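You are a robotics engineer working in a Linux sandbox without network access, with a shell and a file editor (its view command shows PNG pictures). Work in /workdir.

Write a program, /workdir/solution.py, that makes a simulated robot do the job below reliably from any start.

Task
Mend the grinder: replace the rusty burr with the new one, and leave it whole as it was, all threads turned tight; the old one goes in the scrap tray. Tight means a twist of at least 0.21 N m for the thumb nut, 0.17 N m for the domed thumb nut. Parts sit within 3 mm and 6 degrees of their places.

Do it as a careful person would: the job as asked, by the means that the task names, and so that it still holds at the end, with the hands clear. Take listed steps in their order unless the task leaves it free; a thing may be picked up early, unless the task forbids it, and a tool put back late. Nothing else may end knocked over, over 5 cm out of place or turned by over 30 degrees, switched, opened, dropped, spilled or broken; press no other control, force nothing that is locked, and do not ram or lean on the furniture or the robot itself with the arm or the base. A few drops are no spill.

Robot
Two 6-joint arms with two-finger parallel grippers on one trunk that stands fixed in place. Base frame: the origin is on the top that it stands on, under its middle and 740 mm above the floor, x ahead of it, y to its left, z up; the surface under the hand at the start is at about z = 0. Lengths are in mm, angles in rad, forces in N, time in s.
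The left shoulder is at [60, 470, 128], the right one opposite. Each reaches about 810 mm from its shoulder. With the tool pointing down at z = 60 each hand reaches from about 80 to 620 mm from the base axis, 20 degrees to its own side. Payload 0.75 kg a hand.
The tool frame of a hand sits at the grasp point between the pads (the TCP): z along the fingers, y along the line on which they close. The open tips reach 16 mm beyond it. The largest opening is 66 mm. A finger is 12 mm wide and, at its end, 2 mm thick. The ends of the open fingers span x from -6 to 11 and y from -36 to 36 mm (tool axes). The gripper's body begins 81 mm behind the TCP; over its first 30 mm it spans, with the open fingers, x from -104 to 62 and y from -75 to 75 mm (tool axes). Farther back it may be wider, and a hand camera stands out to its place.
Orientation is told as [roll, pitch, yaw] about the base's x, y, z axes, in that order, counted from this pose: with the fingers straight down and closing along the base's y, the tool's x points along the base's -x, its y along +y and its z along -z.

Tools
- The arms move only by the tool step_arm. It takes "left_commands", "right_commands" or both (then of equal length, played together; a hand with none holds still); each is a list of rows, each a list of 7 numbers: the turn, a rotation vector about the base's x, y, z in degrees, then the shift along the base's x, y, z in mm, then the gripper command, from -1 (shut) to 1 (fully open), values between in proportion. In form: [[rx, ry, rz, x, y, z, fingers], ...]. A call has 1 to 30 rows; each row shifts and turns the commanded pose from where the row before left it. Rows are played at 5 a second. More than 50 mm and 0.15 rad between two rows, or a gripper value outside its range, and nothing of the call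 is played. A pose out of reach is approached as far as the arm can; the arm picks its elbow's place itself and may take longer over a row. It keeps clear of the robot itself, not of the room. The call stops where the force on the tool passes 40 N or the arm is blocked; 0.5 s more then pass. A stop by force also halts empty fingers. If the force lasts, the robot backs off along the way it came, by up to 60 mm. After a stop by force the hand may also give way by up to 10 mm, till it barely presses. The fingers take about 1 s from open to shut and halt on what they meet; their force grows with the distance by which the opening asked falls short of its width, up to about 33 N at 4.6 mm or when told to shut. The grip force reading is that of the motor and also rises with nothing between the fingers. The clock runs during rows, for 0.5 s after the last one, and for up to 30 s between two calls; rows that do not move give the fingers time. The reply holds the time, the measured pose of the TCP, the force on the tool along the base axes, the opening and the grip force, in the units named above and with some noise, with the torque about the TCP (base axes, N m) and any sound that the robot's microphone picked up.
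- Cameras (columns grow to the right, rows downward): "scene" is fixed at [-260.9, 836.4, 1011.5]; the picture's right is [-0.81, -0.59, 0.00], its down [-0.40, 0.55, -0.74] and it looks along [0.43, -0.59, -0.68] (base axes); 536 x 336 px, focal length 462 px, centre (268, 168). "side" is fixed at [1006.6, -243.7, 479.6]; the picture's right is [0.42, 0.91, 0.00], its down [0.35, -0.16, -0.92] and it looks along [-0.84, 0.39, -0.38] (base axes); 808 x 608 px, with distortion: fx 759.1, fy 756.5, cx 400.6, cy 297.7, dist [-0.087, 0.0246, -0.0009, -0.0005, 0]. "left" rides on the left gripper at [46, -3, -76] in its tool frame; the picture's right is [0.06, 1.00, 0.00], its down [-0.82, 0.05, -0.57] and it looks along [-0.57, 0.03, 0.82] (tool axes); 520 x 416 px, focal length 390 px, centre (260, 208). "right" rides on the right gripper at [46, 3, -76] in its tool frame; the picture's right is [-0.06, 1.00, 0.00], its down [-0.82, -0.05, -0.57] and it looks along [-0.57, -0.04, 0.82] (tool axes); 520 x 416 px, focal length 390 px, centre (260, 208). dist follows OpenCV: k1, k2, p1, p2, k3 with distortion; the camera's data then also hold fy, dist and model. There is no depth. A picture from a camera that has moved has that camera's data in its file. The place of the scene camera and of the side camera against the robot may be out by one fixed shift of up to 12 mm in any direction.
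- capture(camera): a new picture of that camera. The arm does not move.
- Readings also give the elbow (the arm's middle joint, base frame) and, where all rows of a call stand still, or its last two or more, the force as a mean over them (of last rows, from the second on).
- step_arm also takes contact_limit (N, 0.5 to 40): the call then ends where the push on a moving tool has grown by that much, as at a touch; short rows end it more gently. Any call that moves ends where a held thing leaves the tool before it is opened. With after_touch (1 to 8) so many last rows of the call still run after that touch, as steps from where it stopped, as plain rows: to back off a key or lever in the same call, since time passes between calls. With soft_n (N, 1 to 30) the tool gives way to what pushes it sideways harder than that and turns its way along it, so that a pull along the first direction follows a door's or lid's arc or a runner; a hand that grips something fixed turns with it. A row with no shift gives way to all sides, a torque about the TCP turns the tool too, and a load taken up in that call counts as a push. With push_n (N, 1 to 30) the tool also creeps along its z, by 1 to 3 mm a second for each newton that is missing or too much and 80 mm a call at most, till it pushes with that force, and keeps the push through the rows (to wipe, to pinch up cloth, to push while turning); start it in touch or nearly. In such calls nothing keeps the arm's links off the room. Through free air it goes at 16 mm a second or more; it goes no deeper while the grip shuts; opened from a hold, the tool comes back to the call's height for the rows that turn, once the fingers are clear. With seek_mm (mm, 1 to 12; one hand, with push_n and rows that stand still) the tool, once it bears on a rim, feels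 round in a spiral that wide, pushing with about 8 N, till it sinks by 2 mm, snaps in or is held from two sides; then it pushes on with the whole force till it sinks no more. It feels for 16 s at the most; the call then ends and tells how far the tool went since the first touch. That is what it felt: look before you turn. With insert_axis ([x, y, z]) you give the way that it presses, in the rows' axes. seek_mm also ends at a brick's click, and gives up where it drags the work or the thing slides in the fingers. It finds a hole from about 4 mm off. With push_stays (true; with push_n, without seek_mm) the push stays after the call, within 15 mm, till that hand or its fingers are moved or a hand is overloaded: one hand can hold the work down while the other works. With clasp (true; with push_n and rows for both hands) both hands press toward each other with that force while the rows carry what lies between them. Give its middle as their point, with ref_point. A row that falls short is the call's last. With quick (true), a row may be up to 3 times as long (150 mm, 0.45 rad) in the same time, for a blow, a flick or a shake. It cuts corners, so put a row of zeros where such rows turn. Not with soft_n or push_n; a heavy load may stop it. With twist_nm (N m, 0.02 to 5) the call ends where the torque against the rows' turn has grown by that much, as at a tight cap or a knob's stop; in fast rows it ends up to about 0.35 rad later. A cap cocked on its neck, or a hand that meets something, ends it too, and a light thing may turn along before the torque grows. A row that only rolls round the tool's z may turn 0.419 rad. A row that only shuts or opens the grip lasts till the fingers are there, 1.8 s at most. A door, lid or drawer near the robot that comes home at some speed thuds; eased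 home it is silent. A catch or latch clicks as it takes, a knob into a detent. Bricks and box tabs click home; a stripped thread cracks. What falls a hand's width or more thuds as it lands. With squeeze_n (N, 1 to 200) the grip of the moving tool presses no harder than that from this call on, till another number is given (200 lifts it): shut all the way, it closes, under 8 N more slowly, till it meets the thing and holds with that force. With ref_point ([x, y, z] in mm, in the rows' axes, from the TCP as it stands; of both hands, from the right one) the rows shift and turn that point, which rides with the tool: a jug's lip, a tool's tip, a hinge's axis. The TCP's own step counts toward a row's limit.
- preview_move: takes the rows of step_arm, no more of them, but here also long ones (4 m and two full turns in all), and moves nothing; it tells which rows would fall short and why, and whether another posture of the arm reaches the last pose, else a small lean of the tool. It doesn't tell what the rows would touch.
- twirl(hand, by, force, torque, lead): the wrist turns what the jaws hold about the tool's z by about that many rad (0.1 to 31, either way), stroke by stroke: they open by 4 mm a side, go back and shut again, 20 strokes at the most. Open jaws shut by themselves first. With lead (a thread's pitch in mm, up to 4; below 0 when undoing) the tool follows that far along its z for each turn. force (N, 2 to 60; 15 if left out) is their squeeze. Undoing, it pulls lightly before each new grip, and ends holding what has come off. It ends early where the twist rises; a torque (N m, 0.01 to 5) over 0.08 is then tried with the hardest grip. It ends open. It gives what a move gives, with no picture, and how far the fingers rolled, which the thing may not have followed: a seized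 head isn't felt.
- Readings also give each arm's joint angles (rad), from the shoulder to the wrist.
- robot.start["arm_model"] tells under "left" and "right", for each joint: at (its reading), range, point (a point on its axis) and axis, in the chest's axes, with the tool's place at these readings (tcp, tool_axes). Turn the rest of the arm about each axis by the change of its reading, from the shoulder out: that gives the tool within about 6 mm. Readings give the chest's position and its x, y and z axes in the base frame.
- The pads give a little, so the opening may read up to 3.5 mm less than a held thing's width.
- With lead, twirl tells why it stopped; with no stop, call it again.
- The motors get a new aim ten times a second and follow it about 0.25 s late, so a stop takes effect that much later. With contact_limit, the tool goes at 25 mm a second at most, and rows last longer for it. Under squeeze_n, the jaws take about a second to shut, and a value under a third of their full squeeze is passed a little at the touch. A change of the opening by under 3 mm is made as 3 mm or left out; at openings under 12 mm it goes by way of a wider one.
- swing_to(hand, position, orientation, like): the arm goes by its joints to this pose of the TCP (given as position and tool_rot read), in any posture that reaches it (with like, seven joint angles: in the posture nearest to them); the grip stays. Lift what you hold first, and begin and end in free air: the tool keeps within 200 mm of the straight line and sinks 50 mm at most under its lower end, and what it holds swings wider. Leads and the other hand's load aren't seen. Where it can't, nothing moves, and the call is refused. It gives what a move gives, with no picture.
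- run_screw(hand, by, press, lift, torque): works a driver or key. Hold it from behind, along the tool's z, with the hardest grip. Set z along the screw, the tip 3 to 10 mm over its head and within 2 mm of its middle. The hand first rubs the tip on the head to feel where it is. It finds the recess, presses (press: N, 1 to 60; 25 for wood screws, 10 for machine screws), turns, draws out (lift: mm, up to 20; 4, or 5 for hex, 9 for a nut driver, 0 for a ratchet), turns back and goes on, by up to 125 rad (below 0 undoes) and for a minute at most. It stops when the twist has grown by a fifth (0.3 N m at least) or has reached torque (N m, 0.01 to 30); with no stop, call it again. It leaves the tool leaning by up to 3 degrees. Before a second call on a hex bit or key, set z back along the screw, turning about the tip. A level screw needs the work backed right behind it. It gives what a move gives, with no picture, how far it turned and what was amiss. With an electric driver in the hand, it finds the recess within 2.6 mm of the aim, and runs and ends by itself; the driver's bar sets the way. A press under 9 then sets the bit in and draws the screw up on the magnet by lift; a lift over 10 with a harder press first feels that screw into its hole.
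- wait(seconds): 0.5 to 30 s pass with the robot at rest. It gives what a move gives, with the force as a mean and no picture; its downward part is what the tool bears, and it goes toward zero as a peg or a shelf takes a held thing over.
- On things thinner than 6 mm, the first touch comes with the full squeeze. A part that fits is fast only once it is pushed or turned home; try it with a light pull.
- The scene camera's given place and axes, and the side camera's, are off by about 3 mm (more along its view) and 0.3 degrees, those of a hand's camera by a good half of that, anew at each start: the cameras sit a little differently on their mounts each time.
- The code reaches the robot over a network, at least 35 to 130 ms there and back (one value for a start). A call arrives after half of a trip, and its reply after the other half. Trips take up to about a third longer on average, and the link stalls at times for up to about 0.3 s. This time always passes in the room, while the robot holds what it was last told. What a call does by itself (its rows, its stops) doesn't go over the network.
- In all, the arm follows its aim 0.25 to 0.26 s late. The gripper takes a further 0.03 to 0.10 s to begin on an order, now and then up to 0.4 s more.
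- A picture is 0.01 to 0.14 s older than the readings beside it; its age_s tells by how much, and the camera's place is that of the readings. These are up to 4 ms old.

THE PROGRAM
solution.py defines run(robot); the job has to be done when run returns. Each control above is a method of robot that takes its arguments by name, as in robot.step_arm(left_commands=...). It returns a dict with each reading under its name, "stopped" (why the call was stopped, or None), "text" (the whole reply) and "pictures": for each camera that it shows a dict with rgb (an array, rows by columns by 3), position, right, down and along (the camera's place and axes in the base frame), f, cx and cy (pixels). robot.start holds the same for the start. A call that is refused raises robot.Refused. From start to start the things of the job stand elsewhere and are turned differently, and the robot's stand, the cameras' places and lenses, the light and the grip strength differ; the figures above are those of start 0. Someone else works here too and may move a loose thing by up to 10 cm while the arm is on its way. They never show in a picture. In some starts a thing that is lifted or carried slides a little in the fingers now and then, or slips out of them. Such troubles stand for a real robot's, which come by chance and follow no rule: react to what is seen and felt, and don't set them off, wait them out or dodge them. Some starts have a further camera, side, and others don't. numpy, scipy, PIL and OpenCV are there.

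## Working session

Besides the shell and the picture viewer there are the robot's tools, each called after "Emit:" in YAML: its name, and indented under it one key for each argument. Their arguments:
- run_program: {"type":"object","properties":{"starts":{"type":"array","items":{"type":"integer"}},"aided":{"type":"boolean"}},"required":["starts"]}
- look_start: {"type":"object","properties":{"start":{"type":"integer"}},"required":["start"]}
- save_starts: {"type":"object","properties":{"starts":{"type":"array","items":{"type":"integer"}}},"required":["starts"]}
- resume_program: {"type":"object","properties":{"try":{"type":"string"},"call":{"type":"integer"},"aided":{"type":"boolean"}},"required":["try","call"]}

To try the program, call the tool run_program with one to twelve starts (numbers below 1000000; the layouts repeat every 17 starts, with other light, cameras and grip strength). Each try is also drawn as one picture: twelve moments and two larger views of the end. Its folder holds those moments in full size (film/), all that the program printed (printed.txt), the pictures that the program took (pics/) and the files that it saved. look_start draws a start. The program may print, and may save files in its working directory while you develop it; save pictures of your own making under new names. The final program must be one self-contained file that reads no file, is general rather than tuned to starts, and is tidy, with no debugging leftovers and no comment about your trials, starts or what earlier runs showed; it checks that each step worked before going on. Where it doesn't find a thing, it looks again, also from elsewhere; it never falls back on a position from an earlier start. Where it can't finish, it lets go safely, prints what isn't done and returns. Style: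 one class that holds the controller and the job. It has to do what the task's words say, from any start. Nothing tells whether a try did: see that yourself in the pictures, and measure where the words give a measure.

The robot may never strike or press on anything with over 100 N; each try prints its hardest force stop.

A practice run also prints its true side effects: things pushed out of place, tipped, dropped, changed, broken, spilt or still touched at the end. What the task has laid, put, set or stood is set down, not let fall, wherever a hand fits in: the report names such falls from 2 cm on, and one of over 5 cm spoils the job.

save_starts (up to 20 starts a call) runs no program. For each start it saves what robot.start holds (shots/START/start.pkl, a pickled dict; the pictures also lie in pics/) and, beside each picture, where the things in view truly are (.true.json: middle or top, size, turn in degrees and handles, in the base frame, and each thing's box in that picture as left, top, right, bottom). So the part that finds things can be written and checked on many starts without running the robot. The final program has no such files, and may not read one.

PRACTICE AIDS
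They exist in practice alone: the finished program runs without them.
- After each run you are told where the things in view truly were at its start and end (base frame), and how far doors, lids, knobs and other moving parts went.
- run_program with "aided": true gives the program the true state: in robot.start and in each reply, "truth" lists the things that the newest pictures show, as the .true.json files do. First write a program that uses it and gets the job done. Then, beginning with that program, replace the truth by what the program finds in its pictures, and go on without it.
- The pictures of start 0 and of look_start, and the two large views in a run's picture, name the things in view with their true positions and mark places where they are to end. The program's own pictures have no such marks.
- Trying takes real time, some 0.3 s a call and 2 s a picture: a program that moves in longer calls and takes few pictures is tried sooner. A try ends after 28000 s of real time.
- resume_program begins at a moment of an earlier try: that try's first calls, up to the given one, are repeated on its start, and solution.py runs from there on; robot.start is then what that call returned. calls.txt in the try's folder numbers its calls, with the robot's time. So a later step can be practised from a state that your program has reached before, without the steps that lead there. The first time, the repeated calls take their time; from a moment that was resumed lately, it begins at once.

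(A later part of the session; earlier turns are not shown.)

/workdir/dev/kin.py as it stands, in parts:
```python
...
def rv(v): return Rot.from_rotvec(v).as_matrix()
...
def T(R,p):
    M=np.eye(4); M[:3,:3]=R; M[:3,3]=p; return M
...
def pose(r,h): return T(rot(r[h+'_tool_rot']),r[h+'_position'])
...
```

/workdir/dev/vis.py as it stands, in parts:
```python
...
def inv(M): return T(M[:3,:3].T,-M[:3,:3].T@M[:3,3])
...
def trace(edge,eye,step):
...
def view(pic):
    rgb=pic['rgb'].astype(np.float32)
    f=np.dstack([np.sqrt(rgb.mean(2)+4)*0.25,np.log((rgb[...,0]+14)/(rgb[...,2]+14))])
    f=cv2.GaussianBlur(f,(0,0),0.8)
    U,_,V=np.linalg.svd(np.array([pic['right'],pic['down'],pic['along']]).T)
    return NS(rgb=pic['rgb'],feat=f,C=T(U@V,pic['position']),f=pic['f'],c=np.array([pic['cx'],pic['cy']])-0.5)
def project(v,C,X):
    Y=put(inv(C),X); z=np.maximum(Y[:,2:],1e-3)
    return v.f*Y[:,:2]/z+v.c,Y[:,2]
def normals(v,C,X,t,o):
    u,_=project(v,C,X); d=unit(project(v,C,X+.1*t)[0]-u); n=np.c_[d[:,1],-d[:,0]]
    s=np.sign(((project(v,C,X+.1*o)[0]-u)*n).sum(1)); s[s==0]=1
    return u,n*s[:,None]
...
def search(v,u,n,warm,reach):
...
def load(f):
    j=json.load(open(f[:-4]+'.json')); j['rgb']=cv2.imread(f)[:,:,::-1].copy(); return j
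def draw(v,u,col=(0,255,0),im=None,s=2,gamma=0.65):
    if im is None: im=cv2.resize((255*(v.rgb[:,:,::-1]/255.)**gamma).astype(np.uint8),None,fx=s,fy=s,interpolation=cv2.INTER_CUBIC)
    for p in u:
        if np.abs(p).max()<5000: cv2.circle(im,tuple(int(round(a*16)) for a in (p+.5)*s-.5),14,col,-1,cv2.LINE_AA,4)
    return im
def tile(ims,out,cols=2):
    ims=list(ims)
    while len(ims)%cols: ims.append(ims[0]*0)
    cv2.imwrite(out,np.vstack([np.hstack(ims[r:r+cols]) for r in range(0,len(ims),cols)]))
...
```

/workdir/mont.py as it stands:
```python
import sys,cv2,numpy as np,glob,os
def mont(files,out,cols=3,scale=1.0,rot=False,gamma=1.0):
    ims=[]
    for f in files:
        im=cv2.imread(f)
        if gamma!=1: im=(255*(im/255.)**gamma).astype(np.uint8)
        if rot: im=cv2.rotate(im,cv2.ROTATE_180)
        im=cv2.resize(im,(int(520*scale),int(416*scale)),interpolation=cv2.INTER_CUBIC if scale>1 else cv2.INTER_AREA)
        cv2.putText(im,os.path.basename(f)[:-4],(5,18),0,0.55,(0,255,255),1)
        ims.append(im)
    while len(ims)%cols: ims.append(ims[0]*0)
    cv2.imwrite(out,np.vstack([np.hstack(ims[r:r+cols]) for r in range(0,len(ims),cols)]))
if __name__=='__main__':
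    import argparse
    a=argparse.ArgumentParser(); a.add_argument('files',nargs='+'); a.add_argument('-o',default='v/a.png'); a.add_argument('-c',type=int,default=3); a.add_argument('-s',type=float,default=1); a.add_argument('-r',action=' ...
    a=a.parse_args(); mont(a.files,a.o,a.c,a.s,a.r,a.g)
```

Emit:
run_program:
  starts: [1,13,9]
  aided: true

```text
start 1: the program ran to its end; ended at 121 s after 98 calls; force stops 0; side effects: none; picture: runs/004_start1/film.png
truly, at the start (base frame, mm): spice grinder body middle [397.0, 36.0, 92.0], turned -82.0 degrees; new burr middle [211.0, 161.0, 25.0], turned 47.0 degrees; grinding ring middle [397.0, 36.0, 100.0], turned -82.0 degrees; grinder hopper middle [397.0, 36.0, 130.0], turned -82.0 degrees; grinder crank middle [362.0, 31.0, 172.0], turned -82.0 degrees; thumb nut middle [389.0, 99.0, 122.0], turned -82.0 degrees; thumb nut middle [405.0, -28.0, 122.0], turned -82.0 degrees; domed thumb nut middle [397.0, 36.0, 176.0], turned -82.0 degrees; rusty burr middle [397.0, 36.0, 103.0], turned -82.0 degrees; sumac scrap top [335.0, -170.0, 16.0], turned -90.0 degrees; scrap tray middle [335.0, -170.0, 22.0], turned -90.0 degrees; grey work board middle [335.0, 80.0, 10.0], turned -90.0 degrees; leaflet middle [605.0, 95.0, 133.0], turned -90.0 degrees
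truly, at the end (base frame, mm): spice grinder body middle [397.0, 36.0, 92.0], turned -82.0 degrees; new burr middle [211.0, 161.0, 25.0], turned 47.0 degrees; grinding ring middle [397.0, 36.0, 100.0], turned -82.0 degrees; grinder hopper middle [397.0, 36.0, 130.0], turned -82.0 degrees; grinder crank middle [362.0, 31.0, 172.0], turned -82.0 degrees; thumb nut middle [389.0, 99.0, 122.0], turned -82.0 degrees; thumb nut middle [405.0, -28.0, 122.0], turned -82.0 degrees; domed thumb nut middle [397.0, 36.0, 176.0], turned -82.0 degrees; rusty burr middle [397.0, 36.0, 103.0], turned -82.0 degrees; sumac scrap top [335.0, -170.0, 16.0], turned -90.0 degrees; red t-shirt middle [360.0, 608.0, 38.0], its own corners (two of the hem, then the upper outer ends) [[361.0, 534.0, 1.0], [347.0, 607.0, 1.0], [454.0, 661.0, 1.0], [276.0, 558.0, 1.0]], the middle of its top edge [370.0, 687.0, 7.0], 19% lying open; scrap tray middle [335.0, -170.0, 22.0], turned -90.0 degrees; grey work board middle [335.0, 80.0, 10.0], turned -90.0 degrees
1 65.9
0.5 50.0
0 33.0
-0.5 17.0
-0.9 4.0
1 65.9
0.5 50.0
0 33.0
-0.5 16.0
-0.9 4.0

start 13: the program ran to its end; ended at 117 s after 94 calls; force stops 0; side effects: none; picture: runs/004_start13/film.png
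truly, at the start (base frame, mm): spice grinder body middle [370.0, 167.0, 92.0], turned -99.0 degrees; new burr middle [218.0, 253.0, 25.0], turned 37.0 degrees; grinding ring middle [370.0, 167.0, 100.0], turned -99.0 degrees; grinder hopper middle [370.0, 167.0, 130.0], turned -99.0 degrees; grinder crank middle [335.0, 172.0, 172.0], turned -99.0 degrees; thumb nut middle [380.0, 230.0, 122.0], turned -99.0 degrees; thumb nut middle [360.0, 103.0, 122.0], turned -99.0 degrees; domed thumb nut middle [370.0, 167.0, 176.0], turned -99.0 degrees; rusty burr middle [370.0, 167.0, 103.0], turned -99.0 degrees; sumac scrap top [315.0, -250.0, 16.0], turned -92.0 degrees; grey work board middle [323.0, 0.0, 10.0], turned -92.0 degrees; scrap tray middle [315.0, -250.0, 22.0], turned -92.0 degrees; leaflet middle [605.0, 95.0, 133.0], turned -90.0 degrees
truly, at the end (base frame, mm): spice grinder body middle [370.0, 167.0, 92.0], turned -99.0 degrees; new burr middle [218.0, 253.0, 25.0], turned 37.0 degrees; grinding ring middle [370.0, 167.0, 100.0], turned -99.0 degrees; grinder hopper middle [370.0, 167.0, 130.0], turned -99.0 degrees; grinder crank middle [335.0, 172.0, 172.0], turned -99.0 degrees; thumb nut middle [380.0, 230.0, 122.0], turned -99.0 degrees; thumb nut middle [360.0, 103.0, 122.0], turned -99.0 degrees; domed thumb nut middle [370.0, 167.0, 176.0], turned -99.0 degrees; rusty burr middle [370.0, 167.0, 103.0], turned -99.0 degrees; sumac scrap top [315.0, -250.0, 16.0], turned -92.0 degrees; scrap tray middle [315.0, -250.0, 22.0], turned -92.0 degrees; red t-shirt middle [360.0, 608.0, 38.0], its own corners (two of the hem, then the upper outer ends) [[361.0, 534.0, 1.0], [347.0, 607.0, 1.0], [454.0, 661.0, 1.0], [276.0, 558.0, 1.0]], the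 middle of its top edge [370.0, 687.0, 7.0], 19% lying open
truly, parts that move: white pastry box left front ear turns from 90 (shut) to 0 (open) degrees: -0 at the start, -0 to -0 on the way, -0 at the end; white pastry box front wall turns from 90 (shut) to 0 (open) degrees: -0 at the start, -0 to -0 on the way, -0 at the end; white pastry box wall top turns from 90 (shut) to 0 (open) degrees: -0 at the start, -0 to -0 on the way, -0 at the end; white pastry box inner wall turns from 90 (shut) to 0 (open) degrees: 0 at the start, 0 to 0 on the way, 0 at the end; white pastry box right front ear turns from 90 (shut) to 0 (open) degrees: -0 at the start, -0 to -0 on the way, -0 at the end
1 66.0
0.5 50.0
0 33.0
-0.5 17.0
-0.9 4.0
1 66.0
0.5 50.0
0 33.0
-0.5 16.0
-0.9 4.0

start 9: the program ran to its end; ended at 124 s after 98 calls; force stops 0; side effects: none; picture: runs/004_start9/film.png
truly, at the start (base frame, mm): spice grinder body middle [298.0, 31.0, 92.0], turned -51.0 degrees; new burr middle [196.0, 327.0, 25.0], turned 6.0 degrees; grinding ring middle [298.0, 31.0, 100.0], turned -51.0 degrees; grinder hopper middle [298.0, 31.0, 130.0], turned -51.0 degrees; grinder crank middle [271.0, 9.0, 172.0], turned -51.0 degrees; thumb nut middle [258.0, 81.0, 122.0], turned -51.0 degrees; thumb nut middle [339.0, -19.0, 122.0], turned -51.0 degrees; domed thumb nut middle [298.0, 31.0, 176.0], turned -50.0 degrees; rusty burr middle [298.0, 31.0, 103.0], turned -51.0 degrees; sumac scrap top [335.0, -170.0, 16.0], turned -90.0 degrees; scrap tray middle [335.0, -170.0, 22.0], turned -90.0 degrees; grey work board middle [335.0, 80.0, 10.0], turned -90.0 degrees; leaflet middle [607.0, 106.0, 133.0], turned -90.0 degrees
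truly, at the end (base frame, mm): spice grinder body middle [298.0, 31.0, 92.0], turned -51.0 degrees; new burr middle [196.0, 327.0, 25.0], turned 6.0 degrees; grinding ring middle [298.0, 31.0, 100.0], turned -51.0 degrees; grinder hopper middle [298.0, 31.0, 130.0], turned -51.0 degrees; grinder crank middle [271.0, 9.0, 172.0], turned -51.0 degrees; thumb nut middle [258.0, 81.0, 122.0], turned -51.0 degrees; thumb nut middle [339.0, -19.0, 122.0], turned -51.0 degrees; domed thumb nut middle [298.0, 31.0, 176.0], turned -50.0 degrees; sumac scrap top [335.0, -170.0, 16.0], turned -90.0 degrees; red t-shirt middle [360.0, 608.0, 38.0], its own corners (two of the hem, then the upper outer ends) [[361.0, 534.0, 1.0], [347.0, 607.0, 1.0], [454.0, 661.0, 1.0], [276.0, 558.0, 1.0]], the middle of its top edge [370.0, 687.0, 7.0], 19% lying open; scrap tray middle [335.0, -170.0, 22.0], turned -90.0 degrees; grey work board middle [335.0, 80.0, 10.0], turned -90.0 degrees; leaflet middle [607.0, 106.0, 133.0], turned -90.0 degrees
1 65.9
0.5 49.9
0 33.0
-0.5 17.0
-0.9 3.8
1 65.9
0.5 49.9
0 33.0
-0.5 16.0
-0.9 3.8
```

```bash
cd /workdir; python3 mont.py $(ls runs/004_start1/pics/*_left.png | sed -n '2p;3p;4p;6p') $(ls runs/004_start13/pics/*_right.png | sed -n '2p;3p;4p;6p') -s 1.0 -g 0.5 -c 4
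```

```text
(no output)
```

View /workdir/v/a.png

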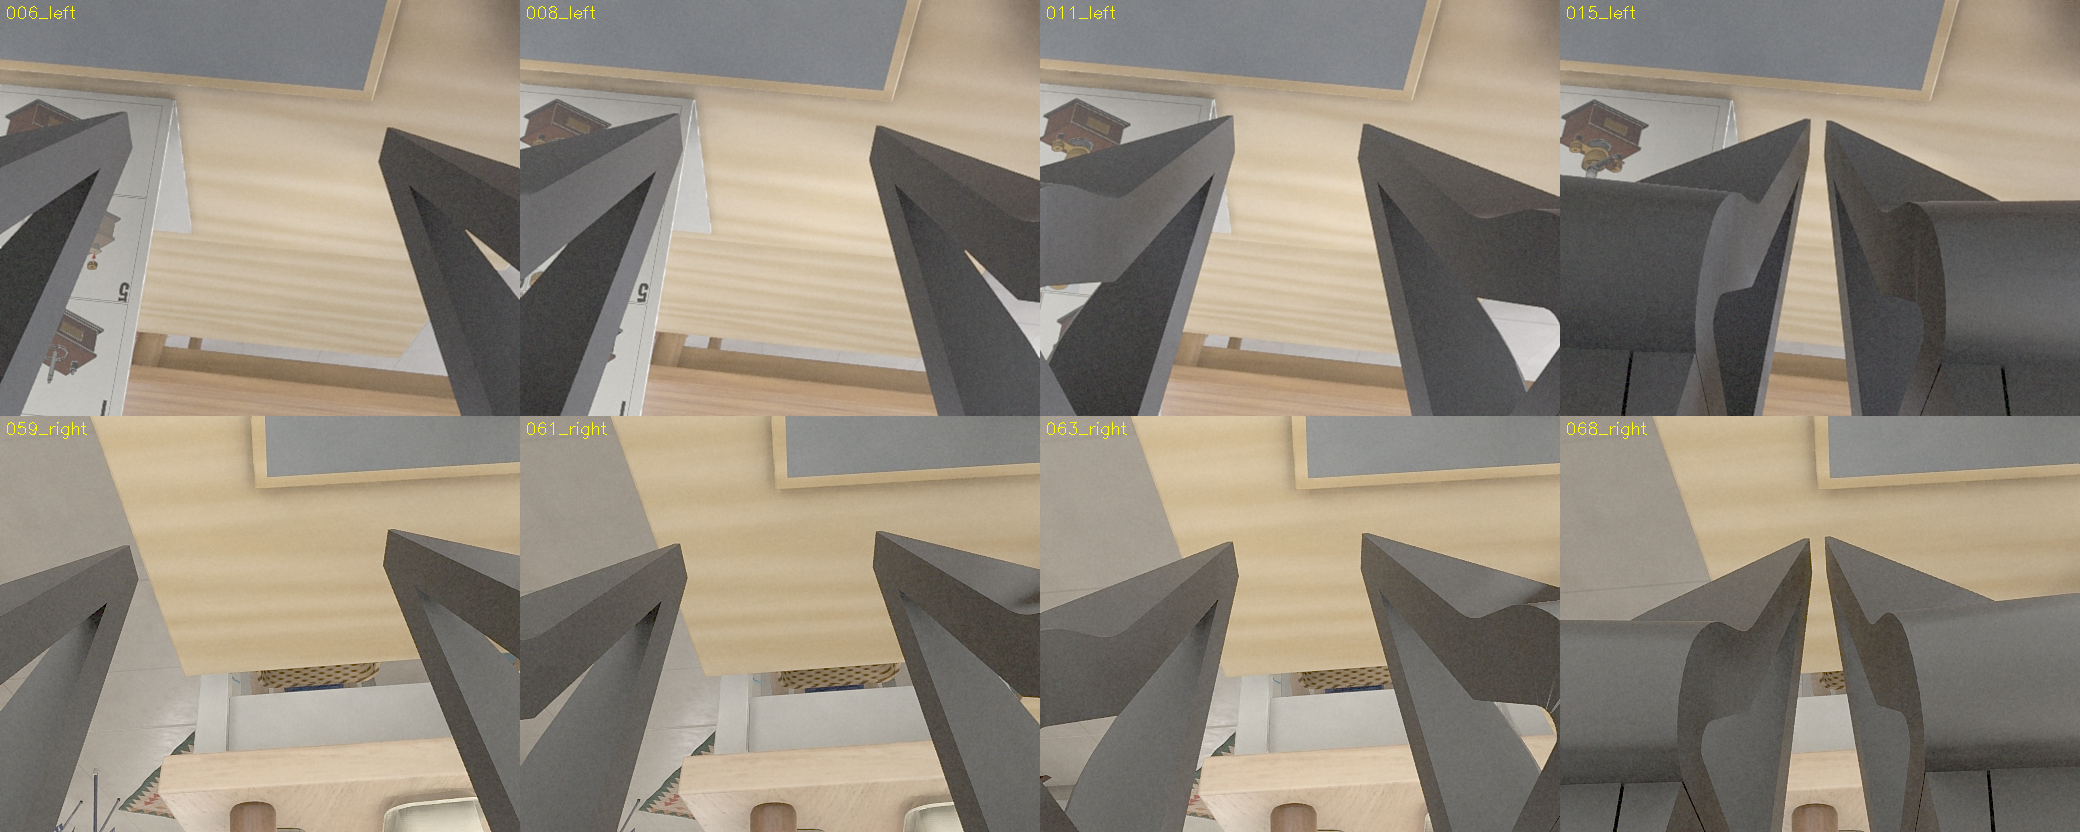

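```bash
cd /workdir; cat > dev/ba2.py <<'EOF'
from vis import *
import glob,pickle
np.set_printoptions(precision=2,suppress=True,linewidth=200)
data=[] # (group, view, mount, width)
grp=0
for i in range(17):
    s=pickle.load(open(f'shots/{i}/start.pkl','rb'))
    for h in ('left','right'):
        v=view(s['pictures'][h]); data.append([grp,v,inv(pose(s,h))@v.C,66.,h]); grp+=1
for i in (1,13,9):
    s,shots=pickle.load(open(f'runs/004_start{i}/log.pkl','rb'))
    for k,h in enumerate(('left','right')):
        for (c,r,p),w in zip([a for a in shots if a[0]==h][:5],(66,49.5,33,16.5,3.3)):
            v=view(p['pictures'][h]); data.append([2*i+k,v,inv(pose(r,h))@v.C,w,h])
for h in ('left','right'):
    Ms=np.array([d[2] for d in data if d[4]==h]); print(h,np.round(Ms.mean(0),4).tolist(),Ms.std(0)[:3,3])
    M=Ms.mean(0); U,_,V=np.linalg.svd(M[:3,:3]); M[:3,:3]=U@V
    for d in data:
        if d[4]==h: d[2]=M
P0=dict(xb=-4,yb=0,zt=16,xa=5,ya=0,xc=-14,yc=0,xd=5,yd=1.5,xe=14,ye=9)
keys=list(P0); p=np.array([P0[k] for k in keys],float); p0=p.copy(); n=len(p)
def edges(p,w):
    xb,yb,zt,xa,ya,xc,yc,xd,yd,xe,ye=p; e=[]
    for s in (-1,1):
        y=w/2
        e+=[('line',(xb,s*(y+yb),zt),(xc,s*(y+yc),-25),(-1,0,0),0,40),('line',(xa,s*(y+ya),zt),(xb,s*(y+yb),zt),(0,-s,0),0,10),('line',(xd,s*(y+yd),zt),(xe,s*(y+ye),-10),(1,0,0),0,30)]
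    return [np.vstack(a) for a in zip(*[trace(k,None,1) for k in e])]
D=np.zeros((grp,6))
def cam(M,d): return T(rv(d[3:]/200)@M[:3,:3],M[:3,3]+d[:3])
for sig,free in [(10,0)]*2+[(10,1)]*4+[(6,1)]*4+[(3,1)]*4+[(1.2,1)]*6:
    H=np.zeros((n+6*grp,)*2); g=np.zeros(len(H)); rms=[]; ims=[]
    for gi,v,M,w,h in data:
        C=cam(M,D[gi]); X,t,o=edges(p,w); u,nn=normals(v,C,X,t,o); ok=(u>3).all(1)&(u<[516,412]).all(1)
        if w<30: ok&=(X[:,2]>0)|(X[:,0]<0)
        off,st=search(v,u[ok],nn[ok],np.zeros(ok.sum()),int(2.5*sig+1))
        k=st*np.exp(-off**2/2/sig**2); r=(k*off).sum(1)/(k.sum(1)+1e-9); wt=k.sum(1)/(k.sum(1)+0.15)
        J=np.zeros((ok.sum(),len(H)))
        for j in range(6):
            d=D[gi].copy(); d[j]+=.01; J[:,n+6*gi+j]=((project(v,cam(M,d),X[ok])[0]-u[ok])*nn[ok]).sum(1)/.01
        if free:
          for j in range(n):
            q=p.copy(); q[j]+=.01; J[:,j]=((project(v,C,edges(q,w)[0][ok])[0]-u[ok])*nn[ok]).sum(1)/.01
        H+=J.T@(J*wt[:,None]); g+=J.T@(wt*r); rms.append((np.sqrt((wt*r*r).sum()/wt.sum()),wt.mean()))
        if sig<2: im=draw(v,u[ok][wt>.5],s=1,gamma=.5) ; draw(v,u[ok][wt<=.5],(0,0,255),im,s=1); ims.append(im)
    H[:n,:n]+=np.eye(n)*.01; g[:n]+=.01*(p0-p)
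    pr=np.tile([1/1.5**2]*3+[1/0.6**2]*3,grp)*2; H[n:,n:]+=np.diag(pr); g[n:]-=pr*D.ravel()
    d=np.linalg.solve(H,g); p+=d[:n]; D+=d[n:].reshape(-1,6)
print(dict(zip(keys,p.round(2).tolist()))); print(np.array(rms).T); print(D.std(0),np.abs(D).max(0)); print(D[[2,3,10,11,18,19,26,27]])
print('post sd',np.sqrt(np.diag(np.linalg.inv(H)))[:n])
tile([ims[i] for i in (0,5,34,36,38,46,50,62)],'v/a.png',4)
pickle.dump(D,open('dev/mounts.pkl','wb'))
EOF
python3 dev/ba2.py
```

```text
left [[0.06, -0.8166, -0.5741, 46.5001], [0.9982, 0.049, 0.0346, -2.9151], [-0.0002, -0.5751, 0.8181, -75.8922], [0.0, 0.0, 0.0, 1.0]] [0.44 0.39 0.15]
right [[-0.0599, -0.8165, -0.5742, 46.7061], [0.9982, -0.049, -0.0343, 2.5614], [-0.0001, -0.5752, 0.818, -75.6126], [0.0, 0.0, 0.0, 1.0]] [0.78 1.1  0.23]
{'xb': -1.71, 'yb': 0.19, 'zt': 17.12, 'xa': 5.0, 'ya': 0.21, 'xc': -16.91, 'yc': 4.44, 'xd': 8.38, 'yd': 1.59, 'xe': 13.69, 'ye': 13.91}
[[0.15 0.23 0.32 0.26 0.21 0.29 0.25 0.3  0.36 0.37 0.26 0.36 0.22 0.21 0.35 0.29 0.23 0.25 0.43 0.14 0.26 0.1  0.15 0.12 0.09 0.27 0.3  0.12 0.25 0.3  0.26 0.35 0.14 0.28 0.25 0.58 0.46 0.31 0.58
  0.12 0.67 0.43 1.59 0.54 0.27 0.59 0.52 0.21 0.42 0.12 0.64 0.48 1.58 0.37 0.23 0.59 0.45 0.37 0.7  0.11 0.64 0.41 1.52 0.56]
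 [0.87 0.87 0.84 0.86 0.86 0.86 0.87 0.85 0.85 0.85 0.86 0.85 0.85 0.85 0.86 0.85 0.85 0.83 0.83 0.87 0.86 0.87 0.85 0.87 0.87 0.84 0.86 0.87 0.87 0.86 0.86 0.84 0.87 0.85 0.86 0.85 0.86 0.87 0.86
  0.87 0.85 0.86 0.71 0.86 0.86 0.85 0.86 0.87 0.86 0.87 0.85 0.86 0.71 0.86 0.87 0.85 0.86 0.86 0.85 0.87 0.85 0.86 0.73 0.86]]
[1.5  0.78 2.03 0.27 0.2  0.52] [3.56 2.36 5.18 0.64 0.54 1.16]
[[ 0.52  0.83 -1.29  0.14  0.05 -0.37]
 [-2.23 -0.71  1.83  0.4  -0.23  1.16]
 [-0.51 -2.36  1.04  0.04 -0.01 -0.42]
 [-0.97  0.56  1.84  0.55  0.03  0.41]
 [ 0.27  1.01  0.87 -0.22  0.43 -0.98]
 [ 1.88  1.43 -0.95  0.35  0.54  0.44]
 [-0.51 -0.07  0.37 -0.26 -0.03 -0.75]
 [ 0.82  0.98 -1.96  0.48  0.19  0.8 ]]
post sd [ 0.19  0.02  0.19 10.    0.03  0.2   0.03  0.19  0.17  0.2   0.26]
```

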